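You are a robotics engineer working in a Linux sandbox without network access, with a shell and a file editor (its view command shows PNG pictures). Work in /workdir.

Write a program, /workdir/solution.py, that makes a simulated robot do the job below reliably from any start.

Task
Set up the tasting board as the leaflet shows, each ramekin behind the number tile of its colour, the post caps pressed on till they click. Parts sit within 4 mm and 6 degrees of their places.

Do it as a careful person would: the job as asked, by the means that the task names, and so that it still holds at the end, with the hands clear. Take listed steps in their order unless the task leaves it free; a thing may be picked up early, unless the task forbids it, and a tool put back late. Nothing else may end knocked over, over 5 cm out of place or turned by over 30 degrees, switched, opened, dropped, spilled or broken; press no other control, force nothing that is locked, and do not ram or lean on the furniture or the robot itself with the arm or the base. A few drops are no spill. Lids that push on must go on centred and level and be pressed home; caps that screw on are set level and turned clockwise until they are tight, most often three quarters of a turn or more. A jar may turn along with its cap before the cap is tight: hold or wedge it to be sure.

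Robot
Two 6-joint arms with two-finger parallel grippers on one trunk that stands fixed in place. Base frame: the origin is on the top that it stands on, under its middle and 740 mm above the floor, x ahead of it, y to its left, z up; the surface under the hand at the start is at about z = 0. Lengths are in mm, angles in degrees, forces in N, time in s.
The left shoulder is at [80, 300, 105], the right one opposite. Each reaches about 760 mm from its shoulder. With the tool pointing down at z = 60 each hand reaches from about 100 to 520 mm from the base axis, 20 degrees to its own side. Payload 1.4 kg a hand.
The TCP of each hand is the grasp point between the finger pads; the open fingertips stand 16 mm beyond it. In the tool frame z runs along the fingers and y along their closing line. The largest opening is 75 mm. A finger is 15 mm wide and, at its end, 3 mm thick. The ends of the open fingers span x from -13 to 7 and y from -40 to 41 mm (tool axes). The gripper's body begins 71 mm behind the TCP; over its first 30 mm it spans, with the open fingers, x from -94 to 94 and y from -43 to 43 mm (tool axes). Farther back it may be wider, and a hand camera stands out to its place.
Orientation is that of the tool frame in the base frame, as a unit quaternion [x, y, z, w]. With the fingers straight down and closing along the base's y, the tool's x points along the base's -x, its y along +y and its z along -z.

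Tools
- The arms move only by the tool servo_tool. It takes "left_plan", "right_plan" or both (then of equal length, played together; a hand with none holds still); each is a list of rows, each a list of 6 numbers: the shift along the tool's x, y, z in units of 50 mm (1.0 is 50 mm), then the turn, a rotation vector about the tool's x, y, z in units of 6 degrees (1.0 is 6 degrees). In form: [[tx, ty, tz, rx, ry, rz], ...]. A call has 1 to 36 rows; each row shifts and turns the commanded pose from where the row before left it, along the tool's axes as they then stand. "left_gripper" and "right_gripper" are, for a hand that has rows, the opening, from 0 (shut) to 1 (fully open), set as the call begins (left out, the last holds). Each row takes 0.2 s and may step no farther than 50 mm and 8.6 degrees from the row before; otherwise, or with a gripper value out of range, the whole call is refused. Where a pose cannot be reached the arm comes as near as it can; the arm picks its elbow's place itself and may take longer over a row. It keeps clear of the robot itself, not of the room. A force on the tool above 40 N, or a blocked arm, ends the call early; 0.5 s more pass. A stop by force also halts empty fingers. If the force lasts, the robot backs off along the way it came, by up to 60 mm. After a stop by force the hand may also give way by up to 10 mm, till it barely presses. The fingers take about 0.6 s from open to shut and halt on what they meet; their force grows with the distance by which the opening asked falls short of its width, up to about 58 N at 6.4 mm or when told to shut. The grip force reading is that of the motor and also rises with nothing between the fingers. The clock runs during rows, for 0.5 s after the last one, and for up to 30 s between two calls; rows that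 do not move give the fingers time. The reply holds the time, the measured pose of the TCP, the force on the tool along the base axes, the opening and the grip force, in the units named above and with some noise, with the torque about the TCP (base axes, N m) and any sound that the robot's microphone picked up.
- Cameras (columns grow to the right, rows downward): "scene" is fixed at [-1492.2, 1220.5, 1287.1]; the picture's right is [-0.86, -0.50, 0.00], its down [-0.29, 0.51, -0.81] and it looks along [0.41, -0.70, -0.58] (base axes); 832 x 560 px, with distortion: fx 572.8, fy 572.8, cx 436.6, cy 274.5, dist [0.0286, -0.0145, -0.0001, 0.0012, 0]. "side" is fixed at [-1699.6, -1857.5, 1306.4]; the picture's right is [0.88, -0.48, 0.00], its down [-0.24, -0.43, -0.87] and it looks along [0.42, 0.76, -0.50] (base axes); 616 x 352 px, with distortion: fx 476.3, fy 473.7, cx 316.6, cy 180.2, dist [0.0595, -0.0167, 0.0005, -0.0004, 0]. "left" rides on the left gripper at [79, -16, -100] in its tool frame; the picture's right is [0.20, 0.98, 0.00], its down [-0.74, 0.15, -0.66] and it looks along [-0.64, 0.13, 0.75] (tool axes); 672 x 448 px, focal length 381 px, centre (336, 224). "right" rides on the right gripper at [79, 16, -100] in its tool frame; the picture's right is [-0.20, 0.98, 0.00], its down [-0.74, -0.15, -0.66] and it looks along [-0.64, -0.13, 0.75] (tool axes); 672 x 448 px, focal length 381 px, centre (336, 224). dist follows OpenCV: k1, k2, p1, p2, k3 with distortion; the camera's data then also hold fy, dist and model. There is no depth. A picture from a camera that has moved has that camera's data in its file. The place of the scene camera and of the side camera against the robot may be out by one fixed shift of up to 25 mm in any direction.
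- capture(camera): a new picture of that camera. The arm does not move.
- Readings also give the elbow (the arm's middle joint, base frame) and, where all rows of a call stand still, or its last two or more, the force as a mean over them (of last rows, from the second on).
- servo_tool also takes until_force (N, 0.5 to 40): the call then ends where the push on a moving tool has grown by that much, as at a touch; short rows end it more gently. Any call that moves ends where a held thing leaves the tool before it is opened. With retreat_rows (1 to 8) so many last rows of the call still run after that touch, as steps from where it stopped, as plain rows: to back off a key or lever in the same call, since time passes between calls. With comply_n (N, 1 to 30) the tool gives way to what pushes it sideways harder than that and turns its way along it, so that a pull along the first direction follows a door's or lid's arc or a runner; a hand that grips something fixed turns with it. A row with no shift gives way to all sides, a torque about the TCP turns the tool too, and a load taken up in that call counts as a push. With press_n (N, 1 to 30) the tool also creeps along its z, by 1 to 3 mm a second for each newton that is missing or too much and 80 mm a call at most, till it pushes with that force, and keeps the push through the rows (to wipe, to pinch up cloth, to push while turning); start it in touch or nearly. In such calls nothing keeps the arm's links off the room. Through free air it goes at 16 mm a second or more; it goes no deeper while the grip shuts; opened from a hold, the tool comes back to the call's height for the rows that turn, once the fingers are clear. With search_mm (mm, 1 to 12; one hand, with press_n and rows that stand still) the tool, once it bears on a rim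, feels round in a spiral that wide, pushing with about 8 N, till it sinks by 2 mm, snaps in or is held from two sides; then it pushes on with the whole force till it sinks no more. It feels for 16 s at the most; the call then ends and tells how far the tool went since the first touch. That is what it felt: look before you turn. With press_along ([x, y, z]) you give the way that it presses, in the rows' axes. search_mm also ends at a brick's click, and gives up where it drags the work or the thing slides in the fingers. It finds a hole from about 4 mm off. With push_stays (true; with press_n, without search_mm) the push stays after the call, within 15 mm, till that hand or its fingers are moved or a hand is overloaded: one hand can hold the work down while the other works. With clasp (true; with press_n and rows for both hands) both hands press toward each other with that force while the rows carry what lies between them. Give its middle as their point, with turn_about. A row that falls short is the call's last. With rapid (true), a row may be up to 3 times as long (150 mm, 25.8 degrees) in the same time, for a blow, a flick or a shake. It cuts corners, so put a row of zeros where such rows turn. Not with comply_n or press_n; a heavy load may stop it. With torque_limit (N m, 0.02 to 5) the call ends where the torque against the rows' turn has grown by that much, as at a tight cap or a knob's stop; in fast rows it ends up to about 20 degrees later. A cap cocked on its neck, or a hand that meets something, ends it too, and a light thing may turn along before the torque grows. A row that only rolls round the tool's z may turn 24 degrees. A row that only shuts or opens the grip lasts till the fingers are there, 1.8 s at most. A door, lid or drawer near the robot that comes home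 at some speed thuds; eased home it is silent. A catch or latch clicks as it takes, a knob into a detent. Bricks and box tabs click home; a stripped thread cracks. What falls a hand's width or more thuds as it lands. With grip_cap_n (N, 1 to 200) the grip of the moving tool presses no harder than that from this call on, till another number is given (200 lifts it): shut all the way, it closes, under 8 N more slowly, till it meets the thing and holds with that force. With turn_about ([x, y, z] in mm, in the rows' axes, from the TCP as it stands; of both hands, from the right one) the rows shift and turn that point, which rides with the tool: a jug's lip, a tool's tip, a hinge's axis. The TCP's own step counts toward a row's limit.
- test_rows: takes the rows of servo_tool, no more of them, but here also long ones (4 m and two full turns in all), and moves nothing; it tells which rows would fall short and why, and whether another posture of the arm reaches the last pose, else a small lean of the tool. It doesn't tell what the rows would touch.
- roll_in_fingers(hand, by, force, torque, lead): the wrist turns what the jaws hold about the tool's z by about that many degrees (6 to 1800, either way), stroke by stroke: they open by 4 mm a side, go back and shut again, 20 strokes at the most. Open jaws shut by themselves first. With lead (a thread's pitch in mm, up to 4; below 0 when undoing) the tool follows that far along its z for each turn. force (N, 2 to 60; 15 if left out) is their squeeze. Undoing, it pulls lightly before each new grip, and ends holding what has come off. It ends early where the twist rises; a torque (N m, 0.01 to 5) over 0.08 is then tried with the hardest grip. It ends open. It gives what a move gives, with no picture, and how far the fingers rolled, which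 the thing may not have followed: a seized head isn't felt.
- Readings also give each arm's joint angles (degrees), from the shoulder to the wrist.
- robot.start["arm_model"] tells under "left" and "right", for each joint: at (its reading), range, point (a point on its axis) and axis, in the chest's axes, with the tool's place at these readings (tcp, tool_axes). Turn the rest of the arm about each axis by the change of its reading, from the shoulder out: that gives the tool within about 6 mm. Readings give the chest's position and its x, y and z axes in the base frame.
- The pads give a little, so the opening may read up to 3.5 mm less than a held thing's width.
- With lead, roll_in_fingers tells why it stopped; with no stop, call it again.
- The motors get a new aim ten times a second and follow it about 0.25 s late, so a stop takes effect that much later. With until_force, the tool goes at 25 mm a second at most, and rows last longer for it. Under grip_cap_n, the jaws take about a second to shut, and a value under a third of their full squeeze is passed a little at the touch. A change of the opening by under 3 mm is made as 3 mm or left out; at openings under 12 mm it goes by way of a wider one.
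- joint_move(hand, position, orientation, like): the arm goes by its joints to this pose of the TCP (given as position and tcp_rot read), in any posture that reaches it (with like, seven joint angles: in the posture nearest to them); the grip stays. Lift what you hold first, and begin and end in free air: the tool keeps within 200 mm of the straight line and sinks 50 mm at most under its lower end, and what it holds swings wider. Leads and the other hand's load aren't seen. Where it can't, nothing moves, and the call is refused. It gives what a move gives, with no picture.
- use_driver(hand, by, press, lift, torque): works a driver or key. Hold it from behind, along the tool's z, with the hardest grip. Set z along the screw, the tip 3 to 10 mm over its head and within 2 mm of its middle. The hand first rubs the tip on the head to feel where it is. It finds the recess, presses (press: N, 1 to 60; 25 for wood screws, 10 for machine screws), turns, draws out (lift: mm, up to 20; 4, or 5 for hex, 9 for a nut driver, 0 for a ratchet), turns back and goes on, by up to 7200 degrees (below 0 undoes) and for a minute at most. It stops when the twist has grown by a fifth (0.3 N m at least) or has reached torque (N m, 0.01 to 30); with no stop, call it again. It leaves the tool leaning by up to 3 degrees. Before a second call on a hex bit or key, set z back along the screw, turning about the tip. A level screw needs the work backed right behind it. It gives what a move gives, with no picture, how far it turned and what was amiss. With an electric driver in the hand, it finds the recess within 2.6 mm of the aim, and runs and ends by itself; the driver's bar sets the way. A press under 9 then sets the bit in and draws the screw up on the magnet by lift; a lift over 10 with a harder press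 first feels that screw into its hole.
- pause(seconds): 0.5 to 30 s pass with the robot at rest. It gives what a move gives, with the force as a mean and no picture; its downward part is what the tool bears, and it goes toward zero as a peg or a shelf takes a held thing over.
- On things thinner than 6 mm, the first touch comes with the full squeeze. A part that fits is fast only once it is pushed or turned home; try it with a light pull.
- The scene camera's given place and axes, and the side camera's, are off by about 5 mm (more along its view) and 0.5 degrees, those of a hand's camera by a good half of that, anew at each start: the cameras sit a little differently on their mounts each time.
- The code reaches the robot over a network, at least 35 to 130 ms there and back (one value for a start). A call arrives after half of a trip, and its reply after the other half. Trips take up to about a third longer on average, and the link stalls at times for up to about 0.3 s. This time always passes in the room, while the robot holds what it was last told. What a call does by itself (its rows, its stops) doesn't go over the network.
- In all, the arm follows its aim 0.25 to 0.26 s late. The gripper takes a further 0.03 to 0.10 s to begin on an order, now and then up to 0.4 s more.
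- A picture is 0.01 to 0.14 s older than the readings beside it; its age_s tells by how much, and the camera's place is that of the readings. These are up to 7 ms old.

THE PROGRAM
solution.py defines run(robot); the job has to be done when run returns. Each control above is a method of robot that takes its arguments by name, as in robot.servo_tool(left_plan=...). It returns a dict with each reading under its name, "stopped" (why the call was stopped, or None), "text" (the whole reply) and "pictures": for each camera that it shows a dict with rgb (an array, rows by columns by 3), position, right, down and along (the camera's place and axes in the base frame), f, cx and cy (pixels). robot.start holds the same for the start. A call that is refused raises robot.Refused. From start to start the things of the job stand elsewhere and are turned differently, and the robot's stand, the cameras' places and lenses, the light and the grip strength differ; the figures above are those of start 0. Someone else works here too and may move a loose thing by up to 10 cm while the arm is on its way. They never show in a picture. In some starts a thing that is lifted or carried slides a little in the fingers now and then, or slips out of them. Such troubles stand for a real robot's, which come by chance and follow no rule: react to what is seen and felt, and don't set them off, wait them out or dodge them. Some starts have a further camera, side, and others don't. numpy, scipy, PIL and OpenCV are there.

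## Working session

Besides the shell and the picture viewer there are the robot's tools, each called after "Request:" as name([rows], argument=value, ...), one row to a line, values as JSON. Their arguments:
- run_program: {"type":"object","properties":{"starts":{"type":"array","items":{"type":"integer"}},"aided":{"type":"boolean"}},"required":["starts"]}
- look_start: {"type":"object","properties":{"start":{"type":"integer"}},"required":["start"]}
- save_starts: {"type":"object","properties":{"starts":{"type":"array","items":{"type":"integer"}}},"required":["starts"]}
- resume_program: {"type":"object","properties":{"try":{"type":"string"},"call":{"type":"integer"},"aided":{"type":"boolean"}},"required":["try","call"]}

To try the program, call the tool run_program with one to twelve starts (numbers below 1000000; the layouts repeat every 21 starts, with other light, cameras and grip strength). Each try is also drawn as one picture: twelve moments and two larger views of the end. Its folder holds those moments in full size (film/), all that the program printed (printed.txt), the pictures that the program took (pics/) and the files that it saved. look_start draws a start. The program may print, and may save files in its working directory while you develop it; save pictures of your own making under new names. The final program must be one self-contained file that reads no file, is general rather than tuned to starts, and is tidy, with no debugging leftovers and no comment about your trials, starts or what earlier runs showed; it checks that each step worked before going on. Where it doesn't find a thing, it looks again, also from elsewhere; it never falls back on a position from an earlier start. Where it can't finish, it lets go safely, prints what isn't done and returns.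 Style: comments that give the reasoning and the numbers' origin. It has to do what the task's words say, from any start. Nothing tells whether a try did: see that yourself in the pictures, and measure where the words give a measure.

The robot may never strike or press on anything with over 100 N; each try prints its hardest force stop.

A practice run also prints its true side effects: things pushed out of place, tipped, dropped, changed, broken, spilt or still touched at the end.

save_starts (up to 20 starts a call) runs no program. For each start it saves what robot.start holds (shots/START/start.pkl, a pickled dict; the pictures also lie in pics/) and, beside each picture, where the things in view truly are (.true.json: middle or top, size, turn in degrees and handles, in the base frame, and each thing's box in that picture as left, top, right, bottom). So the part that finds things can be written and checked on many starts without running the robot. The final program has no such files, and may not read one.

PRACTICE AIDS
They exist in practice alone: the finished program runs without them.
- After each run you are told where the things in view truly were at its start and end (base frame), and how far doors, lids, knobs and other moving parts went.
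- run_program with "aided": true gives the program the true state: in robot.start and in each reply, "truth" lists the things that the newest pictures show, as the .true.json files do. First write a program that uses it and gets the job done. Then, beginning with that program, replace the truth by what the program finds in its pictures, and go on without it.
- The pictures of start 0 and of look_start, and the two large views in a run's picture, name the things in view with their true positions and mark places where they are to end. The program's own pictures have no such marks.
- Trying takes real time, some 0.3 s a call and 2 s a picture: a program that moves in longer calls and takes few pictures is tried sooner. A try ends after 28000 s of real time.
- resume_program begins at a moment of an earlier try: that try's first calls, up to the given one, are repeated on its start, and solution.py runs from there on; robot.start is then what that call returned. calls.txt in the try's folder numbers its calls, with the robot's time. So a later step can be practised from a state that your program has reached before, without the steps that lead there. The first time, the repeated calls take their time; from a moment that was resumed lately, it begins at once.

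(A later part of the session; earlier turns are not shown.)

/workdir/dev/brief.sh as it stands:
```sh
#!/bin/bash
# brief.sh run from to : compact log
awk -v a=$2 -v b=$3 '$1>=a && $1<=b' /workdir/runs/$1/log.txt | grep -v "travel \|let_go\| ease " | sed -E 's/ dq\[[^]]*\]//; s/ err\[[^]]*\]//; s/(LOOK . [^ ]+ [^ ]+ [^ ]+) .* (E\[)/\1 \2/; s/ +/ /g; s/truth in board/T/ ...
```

View /workdir/view/a.png

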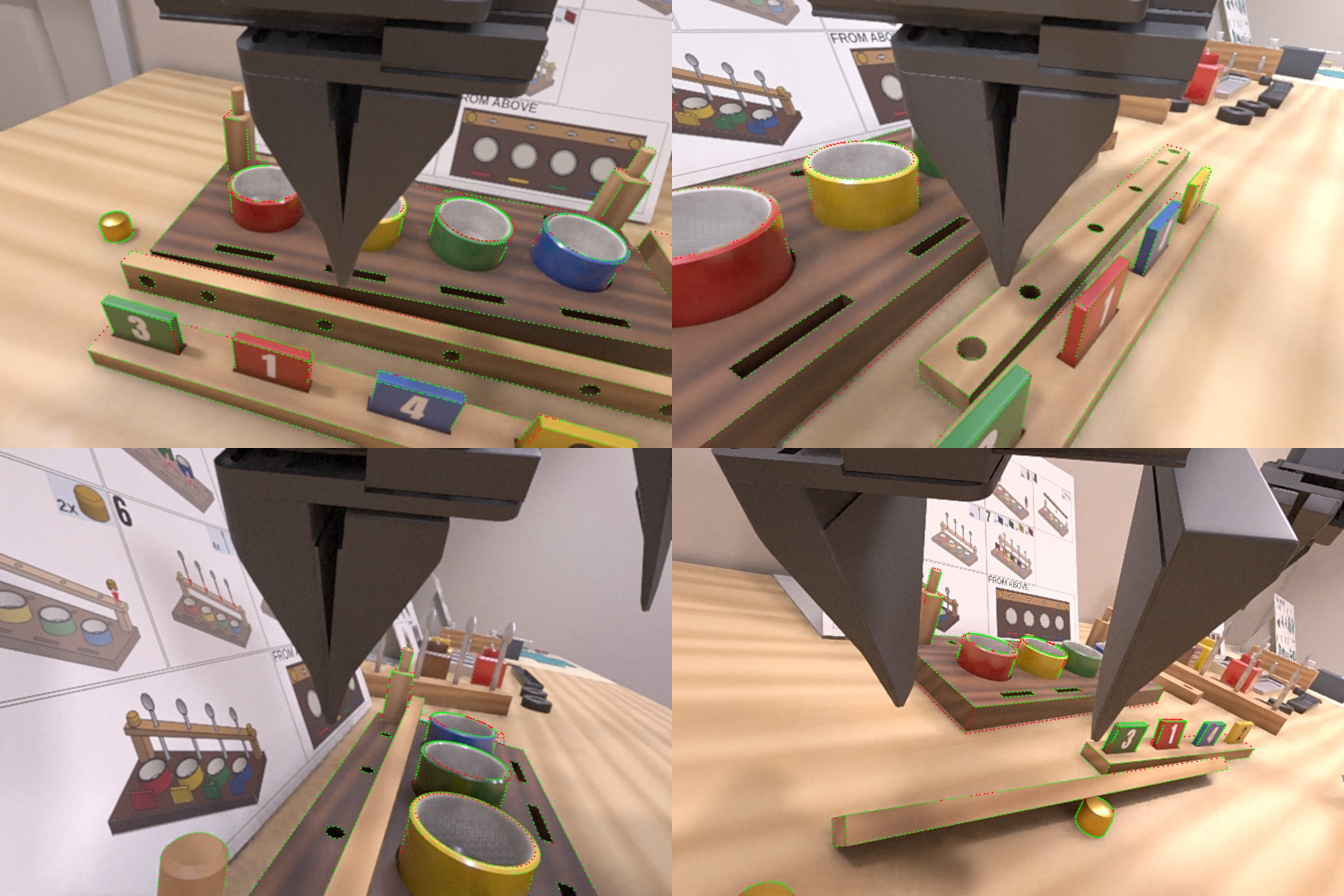

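```bash
cd /workdir; bash dev/brief.sh 028_start54 63 86 175 | sed -E 's/LOOK (.) .*(ramekin[0-9]:[^ ]*) E/LOOK \1 \2 E/' | cut -c1-120; python3 - <<'E'
import cv2,numpy as np,glob
f=[x for x in sorted(glob.glob('/workdir/runs/028_start54/ov/0[6-9]*.jpg'))][1:5];print(f)
ims=[cv2.resize(cv2.imread(k),(672,448),interpolation=cv2.INTER_AREA) for k in f]
cv2.imwrite('/workdir/view/a.png',np.vstack([np.hstack(ims[:2]),np.hstack(ims[2:])]))
E
```

```text
 66 TROUBLE DEVDROP
 66 MISHAP DEVDROP
 67 l grip (0, 60) -> 3.6 F [0 0 5] 
 67 unload left ramekin0
 68 LOOK l board:222/247 spoonS:42/47 spoon:23/27 ramekin1:61/80 postS:18/19 ramekin0:17/134! 
 68 inspect ramekin0
 69 r follow n3 F [-1 1 -1] 
 70 LOOK r board:109/112 rail:100/106 tile2:48/48 tileS:37/45 cap:37/37 ramekin1:42/53 tile0:18/20 ramekin0:26/53! 
 71 r follow n5 F [ 1 1 -1] 
 72 LOOK r board:111/123(s19) rail:57/80 cap:43/43 ramekin1:66/76 tile2:16/18 tileS:12/14 ramekin0:27/78!(s15) 
 72 inspect -> 0.49
 72 put left ramekin0 at[-114. -6. 16.]
 73 l follow n1 F [ 3 -1 0] E[-1.11 1.27 18.44 | 0.02 0.40 -0.00]
 74 LOOK l board:216/241 spoonS:41/47 spoon:26/29 E[-1.44 0.72 17.84 | -0.08 0.51 -0.00] sig[2.91 3.57 3.2 ]
 74 T [-131.01 12.37 42. ] yaw -27.0 est [-115.29 -6.75 50.89]
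 75 l follow n1 F [ 4 -2 2] E[-1.03 0.16 17.94 | -0.14 0.46 -0.00]
 76 l follow n1 F [ 2 -2 2] E[-0.12 0.43 17.87 | -0.10 0.27 0.00]
 77 LOOK l board:217/240 spoonS:38/44 spoon:30/31 E[0.05 0.43 17.78 | -0.14 0.25 -0.00] sig[3.05 3.53 3.25]
 77 T [-131.01 12.37 42. ] yaw -25.0 est [-114.36 -5.67 50.83]
 78 l follow n1 F [ 4 -1 2] E[0.42 0.41 17.82 | -0.20 0.18 0.00]
 79 l follow n1 F [ 4 -3 2] E[1.13 0.10 17.88 | -0.21 0.03 -0.00]
 79 peck left ramekin0 at[-114. -6. 16.] 8
 80 l follow n1 F [-8 7 7] E[1.66 -0.59 15.76 | -0.33 0.39 -0.00]
 80 peck -> False
 80 peck left ramekin0 at[-114. -6. 16.] 8
 81 l follow n1 F [-7 6 8] E[1.80 -0.71 15.72 | -0.33 0.40 -0.00]
 81 peck -> False
 82 l follow n1 F [0 1 2] E[1.41 -0.13 17.63 | -0.11 -1.46 0.00]
 83 l follow n1 F [-4 3 0] E[1.53 -0.12 17.60 | -0.10 -1.46 0.00]
 83 peck left ramekin0 at[-114. -6. 16.] 8
 84 l follow n1 F [-6 4 9] E[1.73 -0.49 15.89 | -0.20 -0.89 -0.00]
 84 peck -> False
 85 LOOK l board:209/234 spoonS:33/39 spoon:31/36 E[1.75 0.20 17.71 | -0.06 -1.04 -0.00] sig[3.16 3.51 3.3 ]
 85 T [-130.12 13.47 42. ] yaw -24.0 est [-113.53 -4.62 50.76]
 85 watch left ramekin0 at[-114. -6. 16.] 8
 86 r follow n5 F [0 0 0] E[1.78 0.02 17.34 | -0.07 -1.00 0.00]
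['/workdir/runs/028_start54/ov/070.jpg', '/workdir/runs/028_start54/ov/072.jpg', '/workdir/runs/028_start54/ov/074.jpg', '/workdir/runs/028_start54/ov/077.jpg']
```

View /workdir/view/a.png

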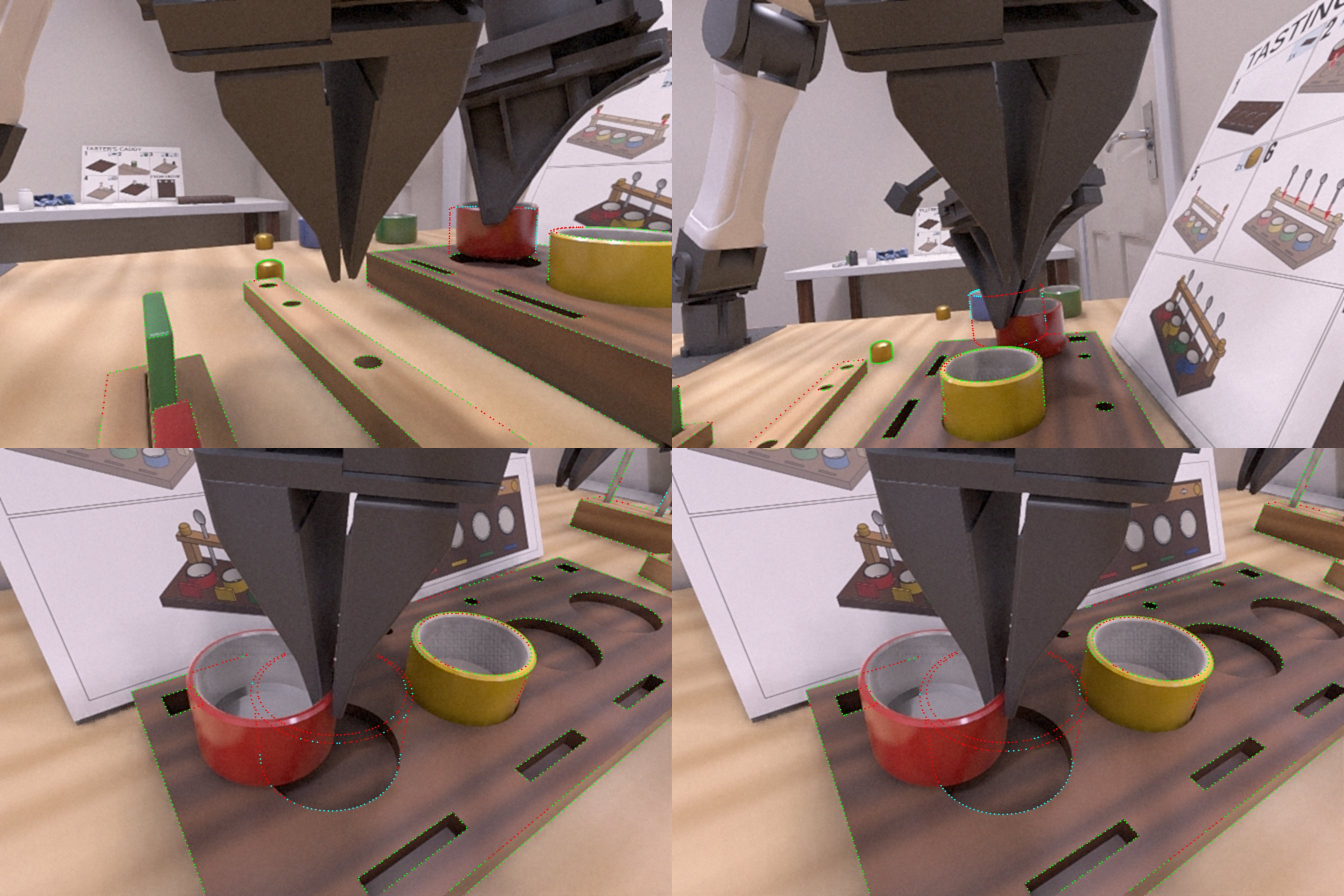

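```bash
cd /workdir && wc -l src/* && cat src/c_shapes.py
```

```text
      0 src/__pycache__
    181 src/a_geom.py
    120 src/b_arm.py
    262 src/c_shapes.py
    194 src/d_sight.py
    324 src/e_world.py
    187 src/f_plan.py
    414 src/g_scout.py
    715 src/h_job.py
     19 src/head.txt
   2416 totalwc: src/__pycache__: Is a directory
```

```bash
cd /workdir && cat src/e_world.py
```

```text
from d_sight import *
from b_arm import Arm
from copy import copy
from scipy.spatial import KDTree


# ---------------------------------------------------------------- knowing where everything is

# The leaflet's print and a ramekin's lip have lines close together, which are easily mixed up.
TRUST = {"leaflet": 0.02, "ramekin": 0.3}


def doubt(shift, tilt, spin, lift=None):
    """Covariance of a pose from standard deviations: sideways and upward in mm, turns in degrees."""
    return np.diag(np.square([shift, shift, shift if lift is None else lift, tilt * DEG, tilt * DEG, spin * DEG]))


def carried(spread, T):
    """A covariance as it is seen from the pose T."""
    return adjoint(inv(T)) @ spread @ adjoint(inv(T)).T


class Thing:
    """Something with a pose T relative to its parent (None for the table), refined by the filter."""

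    def __init__(self, kind, T, parent=None):
        self.kind, self.T, self.parent, self.shape = kind, T, parent, SHAPES.get(kind)
        self.slots, self.colour, self.lost, self.fallen, self.gauged = None, None, False, False, False
        self.seat, self.misses = None, 0  # its final place once it is there; looks in a row that missed it

    def line(self):
        """The thing itself and all that it rests on or hangs from."""
        return [self] + (self.parent.line() if isinstance(self.parent, Thing) else [])


class Hand:
    """The true pose of a tool: its joint readings plus errors that the filter learns. Each joint
    has an offset, a sag per N m of load, some backlash, and a remainder that changes as it moves;
    and the arm's foot, its parent, may sit a little shifted and tilted."""

    kind = "hand"
    SIGMAS = np.array([[0.6, 1.2, 1.5, 3.0, 1.6, 2.2], [0.08] * 6, [0.1] * 6, [0.08] * 6]) * DEG

    def __init__(self, world, arm):
        self.world, self.arm, self.name, self.chain = world, arm, arm.hand, arm.chain
        self.q, self.play, self.width = arm.q.copy(), np.zeros(6), arm.width
        self.now = self.factors(self.q)
        self.slots = world.grow(np.diag(self.SIGMAS.ravel() ** 2))
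        world.errors[self.slots[12:18]] = -0.1 * DEG  # a link lags behind its motor
        foot = adjoint(pose(self.chain.base))
        self.parent = world.add(Thing("foot", np.eye(4)), foot @ doubt(12, 0.9, 0.1, 7) @ foot.T)

    def factors(self, q):
        load = self.chain.weight(q) - [0, 5, 5, 0, 0, 0]  # the usual load is part of the offset
        return np.array([np.ones(6), load, self.play, np.ones(6)])

    def error(self, factors):
        return (self.world.errors[self.slots].reshape(4, 6) * factors).sum(0)

    def true(self):
        return self.q + self.error(self.now)

    def readings(self, path):
        """What the joints will read as they truly go through path."""
        out, at, play = [], self.true(), self.play
        for q in path:
            factors = self.factors(q - self.error(self.now))
            play = factors[2] = np.where(np.abs(q - at) > 0.02 * DEG, np.sign(q - at), play)
            out.append(np.where(np.abs(q - at) > 1e-6, q - self.error(factors), out[-1] if out else self.q))
            at = q
        return out

    def room(self, q):
        return self.chain.room(q - self.error(self.now))

    def fk(self, q):
        return self.parent.T @ self.chain.fk(q)

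    def ik(self, T):
        return self.chain.ik(inv(self.parent.T) @ T)


class Eye:
    """A camera where it was for one picture: its hand as it then stood, and its mount."""

    kind = "eye"
    T = property(lambda self: self.camera.T)

    def __init__(self, hand, remainder):
        self.camera, self.slots, self.parent = hand.camera, hand.camera.slots, copy(hand)
        self.parent.slots = np.append(hand.slots[:18], remainder)


class World:
    """One Kalman filter over both arms' errors, both cameras' mounts and the poses of all things."""

    def __init__(self, arms, start):
        self.P, self.errors, self.things, self.hands = np.zeros((0, 0)), np.zeros(0), [], {}
        self.rng = np.random.default_rng(1)
        self.turf = []  # the corners of things where they were found
        self.remainders = [self.grow(np.zeros((6, 6))) for _ in range(24)]  # of the latest views
        for name, arm in arms.items():
            hand = self.hands[name] = Hand(self, arm)
            mount = inv(arm.chain.fk(arm.q)) @ View(start["pictures"][name], name).told
            hand.camera = self.add(Thing("camera", mount, hand), doubt(2.0, 0.25, 0.25, 3.2))
            # Whatever the errors are, the fingertips lie within some millimetres of their reading.
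            self.measure(None, hand, arm.chain.fk(arm.q), np.diag([4.0 ** -2] * 3 + [0] * 3))

    def grow(self, spread):
        n, k = len(self.P), len(spread)
        self.P = np.block([[self.P, np.zeros((n, k))], [np.zeros((k, n)), spread]])
        self.errors = np.append(self.errors, np.zeros(k))
        return np.arange(n, n + k)

    def add(self, thing, spread):
        thing.slots = self.grow(spread)
        self.things.append(thing)
        return thing

    def reset(self, thing, spread):
        self.P[thing.slots], self.P[:, thing.slots] = 0, 0
        self.loosen(thing, spread)

    def loosen(self, thing, spread):
        self.P[np.ix_(thing.slots, thing.slots)] += spread

    def save(self):
        return self.P.copy(), self.errors.copy(), [(t, t.T) for t in self.things]

    def restore(self, saved):
        self.P, self.errors = saved[0].copy(), saved[1].copy()
        for thing, T in saved[2]:
            thing.T = T

    def all(self, kind):
        return [t for t in self.things if t.kind == kind]

    def where(self, thing):
        if thing is None:
            return np.eye(4)
        return thing.fk(thing.true()) if thing.kind == "hand" else self.where(thing.parent) @ thing.T

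    def sensitivity(self, thing):
        """How the thing moves about the base's origin with each of the filter's unknowns."""
        if thing is None:
            return np.zeros((6, len(self.P)))
        S = self.sensitivity(thing.parent)
        if thing.kind == "hand":
            screws = adjoint(thing.parent.T) @ thing.chain.screws(thing.true())
            S[:, thing.slots] = np.tile(screws, 4) * thing.now.ravel()
        else:
            S[:, thing.slots] = adjoint(self.where(thing))
        return S

    def between(self, frame, thing):
        """The thing's pose in that frame, and how it moves, in its own axes, with the unknowns."""
        T = self.where(thing)
        return inv(self.where(frame)) @ T, adjoint(inv(T)) @ (self.sensitivity(thing) - self.sensitivity(frame))

    def attach(self, thing, parent):
        """From now on the thing moves with that parent; where it is, and how surely, stays."""
        thing.T, H = self.between(parent, thing)
        thing.parent = parent
        self.P[thing.slots] = H @ self.P
        self.P[:, thing.slots] = self.P @ H.T

    def measure(self, frame, thing, T, information, pull=np.zeros(6)):
        """Takes in that the thing was found at T in that frame."""
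        total = np.zeros(len(self.P))
        for _ in range(3):
            expected, H = self.between(frame, thing)
            gain = self.P @ H.T @ np.linalg.inv(information @ H @ self.P @ H.T + np.eye(6))
            change = gain @ (information @ (offset(expected, T) + H @ total) + pull) - total
            self.errors += change
            for other in self.things:
                other.T = other.T @ twist(change[other.slots])
            total += change
            if np.abs(change).max() < 0.3:
                break
        self.P -= gain @ information @ (H @ self.P)
        self.P = (self.P + self.P.T) / 2

    def moved(self, hand, q):
        """New joint readings: backlash follows the motion, and the remainder is partly forgotten."""
        step = q - hand.q
        hand.play = (hand.play + step / (0.15 * DEG)).clip(-1, 1)
        keep = np.exp(-np.abs(step) / (8 * DEG) - np.abs(step).max() / (30 * DEG) - 0.02)
        slots = hand.slots[18:]
        self.errors[slots] *= keep
        self.P[slots] *= keep[:, None]
        self.P[:, slots] *= keep
        self.P[slots, slots] += (1 - keep ** 2) * Hand.SIGMAS[3] ** 2
        hand.q, hand.now = q.copy(), hand.factors(q)

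    def placed(self, without=()):
        return [(t, t.shape, self.where(t)) for t in self.things
                if t.shape and t not in without and not any(u.lost for u in t.line())]

    def load(self, hand):
        return next((t for t in self.things if t.shape and t.parent is hand), None)

    def other(self, hand):
        return next(h for h in self.hands.values() if h is not hand)

    def body(self, hand, q=None, width=None):
        """The shapes of a hand and its arm, at true joint angles q; the upper arm comes last."""
        q = hand.true() if q is None else q
        T, half = hand.fk(q), (hand.width if width is None else width) / 2
        return ([(hand, shapes[side], T @ pose(np.multiply.outer(half, [0, side, 0]))) for shapes in (FINGERS, SLIDES) for side in (-1, 1)]
                + [(hand, PALM, T), (hand.camera, CAMERA, T @ hand.camera.T)]
                + [(hand.parent, shape, hand.parent.T @ U) for shape, U in zip(LINKS, hand.chain.links(q))][::-1])

    def register(self, view):
        """Gives a new view a place of its own in the filter, so that it can be used later on."""
        hand = self.hands[view.hand]
        own, now = self.remainders.pop(0), hand.slots[18:]
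        self.remainders.append(own)
        self.errors[own], self.P[own] = self.errors[now], self.P[now]
        self.P[:, own] = self.P[:, now]
        view.eye = Eye(hand, own)
        back = inv(self.where(view.eye))
        view.hands = [(owner, shape, back @ T) for h in self.hands.values() for owner, shape, T in self.body(h)
                      if owner not in (hand.camera, hand.parent)]
        return view

    def shake(self, view):
        """Allows that the arm was bent by half a degree more at each joint when it took the view."""
        slots = np.append(view.eye.parent.slots[18:], self.hands[view.hand].slots[18:])
        self.P[np.ix_(slots, slots)] += np.tile(np.eye(6), (2, 2)) * (0.5 * DEG) ** 2

    def see_fingers(self, view):
        """The fingers show where the camera really sits on its hand."""
        hand = self.hands[view.hand]
        both = Shape([Piece(p.corners + [0, side * hand.width / 2, 0]) for side in (-1, 1) for p in FINGERS[side].pieces])
        T, H = self.between(hand.camera, hand)
        others = Solids([item for item in view.hands if item[1] in SLIDES.values()])
        match = Match(view, both, T, H @ self.P @ H.T + doubt(0.3, 0.1, 0.1), others).run(self.rng)
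        if match.share > 0.5:
            self.measure(hand.camera, hand, match.T, match.information / 2, match.pull / 2)
        return match

    def expect(self, view, thing, spread=0):
        """Readies a search for the thing in the view, where and as widely as the filter expects it."""
        T, H = self.between(view.eye, thing)
        back = inv(self.where(view.eye))
        others = Solids([(owner, shape, back @ U) for owner, shape, U in self.placed([thing])] + view.hands)
        return Match(view, thing.shape, T, H @ self.P @ H.T + spread, others)

    def accept(self, thing, match):
        trust = TRUST.get(thing.kind, 1)
        self.measure(match.view.eye, thing, match.T, trust * match.information, trust * match.pull)

    def confirm(self, thing, views, most=5):
        """Fits the thing in the views that show most of it. Returns the marks found and sought."""
        counts = [self.expect(view, thing).count for view in views]
        found = sought = 0
        for k in np.argsort(counts)[::-1][:most]:
            match = self.expect(views[k], thing).run(self.rng)
            if match.count >= 20:
                found, sought = found + match.found, sought + match.sought
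                if match.share > 0.5 and match.surprise < 25:
                    self.accept(thing, match)
        return found, sought

    def unexplained(self, view):
        """A copy of the view without the edges of the things whose places are known."""
        marks = [view.place(m.T, m.points, m.directions) for m in (self.expect(view, t) for t, _, _ in self.placed())]
        uv, normal = (np.vstack([[-99, -99]] + [m[k] for m in marks]) for k in (0, 1))
        gap, k = KDTree(uv).query(view.points)
        keep, rest = (gap > 3) | (np.abs(((view.points - uv[k]) * normal[k]).sum(1)) > 1.3), copy(view)
        rest.points, rest.angles, rest.pixels, rest.cache = view.points[keep], view.angles[keep], view.pixels[keep], {}
        return rest

    def resting(self, shape, T, mm):
        """In which poses the shape touches the table or a thing, give or take some mm. What seems to
        be right on the leaflet is printed there."""
        leaflet = self.all("leaflet")
        ground, sheet = Solids(self.placed(leaflet)), Solids([(t, t.shape, t.T) for t in leaflet])
        ground.bar([[0, 0, 1, 0]])
        middles = T[:, :3] @ np.append(shape.centre, 1)
        return (np.abs(ground.gaps(shape, T, mm) + 2) < mm) & ((sheet.gap(middles) > 10) | (middles[:, 2] < 28)).all(0)

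    def sweep(self, shape, views, low, high, yaws, rests=(np.eye(4),), count=4):
        """The likeliest poses of a shape anywhere between the corners low and high, turned anyhow
        within yaws: a coarse grid first, then ever finer tries round the best. If it has several
        ways to rest, it may also lie at any slant and height between them."""
        step, backs = 8, [inv(self.where(view.eye)) for view in views]
        taken, fallen, arm = Solids(self.placed()), len(rests) > 1, shape.radius
        spin = np.arange(*yaws, min(0.4, 1.4 * step / arm)) if yaws[1] > yaws[0] else np.array(yaws[:1])
        blocks = np.stack(np.meshgrid(*[np.arange(a + 28, b + 32, 8 * step) for a, b in zip(low, high)], [0]), -1)
        T = (pose(blocks.reshape(-1, 1, 1, 3), turn(2, spin[:, None])) @ rests).reshape(-1, 4, 4)
        shifts = np.stack(np.meshgrid(*[np.arange(-3.5, 4) * step] * 2, [0]), -1).reshape(-1, 3)
        arms = np.linalg.norm((shape.corners - shape.centre)[:, None] * (1 - np.eye(3)), axis=2).max(0)
        about, freedom = pose(shape.centre), np.array([1, 1, fallen, fallen, fallen, len(spin) > 1]) / [1, 1, 1, *arms]
        for reach, keep, apart in [(12, 96, 12), (7, 56, 7)] + [(5, 40, 7)] * fallen + [(4, count, 1.2 * min(25, arm))]:
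            score, worth = 0, 1
            for view, back in zip(views, backs):
                more = view.evidence(shape, back @ T, shifts @ back[:3, :3].T, reach)
                score, worth = score + more[0], worth + more[1]
            best = np.argsort(-(score / np.sqrt(worth)[:, None]).ravel())[:20000]
            T = shifted(T[best // len(shifts)], shifts[best % len(shifts)])
            middles = T[:, :3] @ np.append(shape.centre, 1)
            spots = np.hstack([middles, 0.7 * arm * T[:, :3, :3].reshape(-1, 9)])
            peaks, free = [], (taken.gap(middles) > -4 * fallen).all(0) & (self.resting(shape, T, 2 * reach) if fallen else True)
            while free.any() and len(peaks) < keep * (1 + fallen):
                peaks.append(free.argmax())
                free &= np.linalg.norm(spots - spots[peaks[-1]], axis=1) > apart
            found, jitter = T[peaks], twist(self.rng.standard_normal((40 + 60 * fallen, 6)) * freedom * reach / 3)
            T, shifts = (found[:, None] @ about @ jitter @ inv(about)).reshape(-1, 4, 4), np.zeros((1, 3))
        return list(found)

    def choose(self, thing, places, spread, views):
        """Tries the thing at each of the places, give or take spread (in level axes), and leaves it
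        at the one that the views bear out best. Returns the marks found and sought there."""
        before, results = self.save(), []
        for T in places:
            self.restore(before)
            thing.T = T
            self.reset(thing, carried(spread, pose(R=T[:3, :3])))
            found, sought = self.confirm(thing, views)
            results.append((found - 0.42 * sought, found, sought, self.save()))
        best = max(results, key=lambda result: result[0])
        self.restore(best[3])
        return best[1:3]
```

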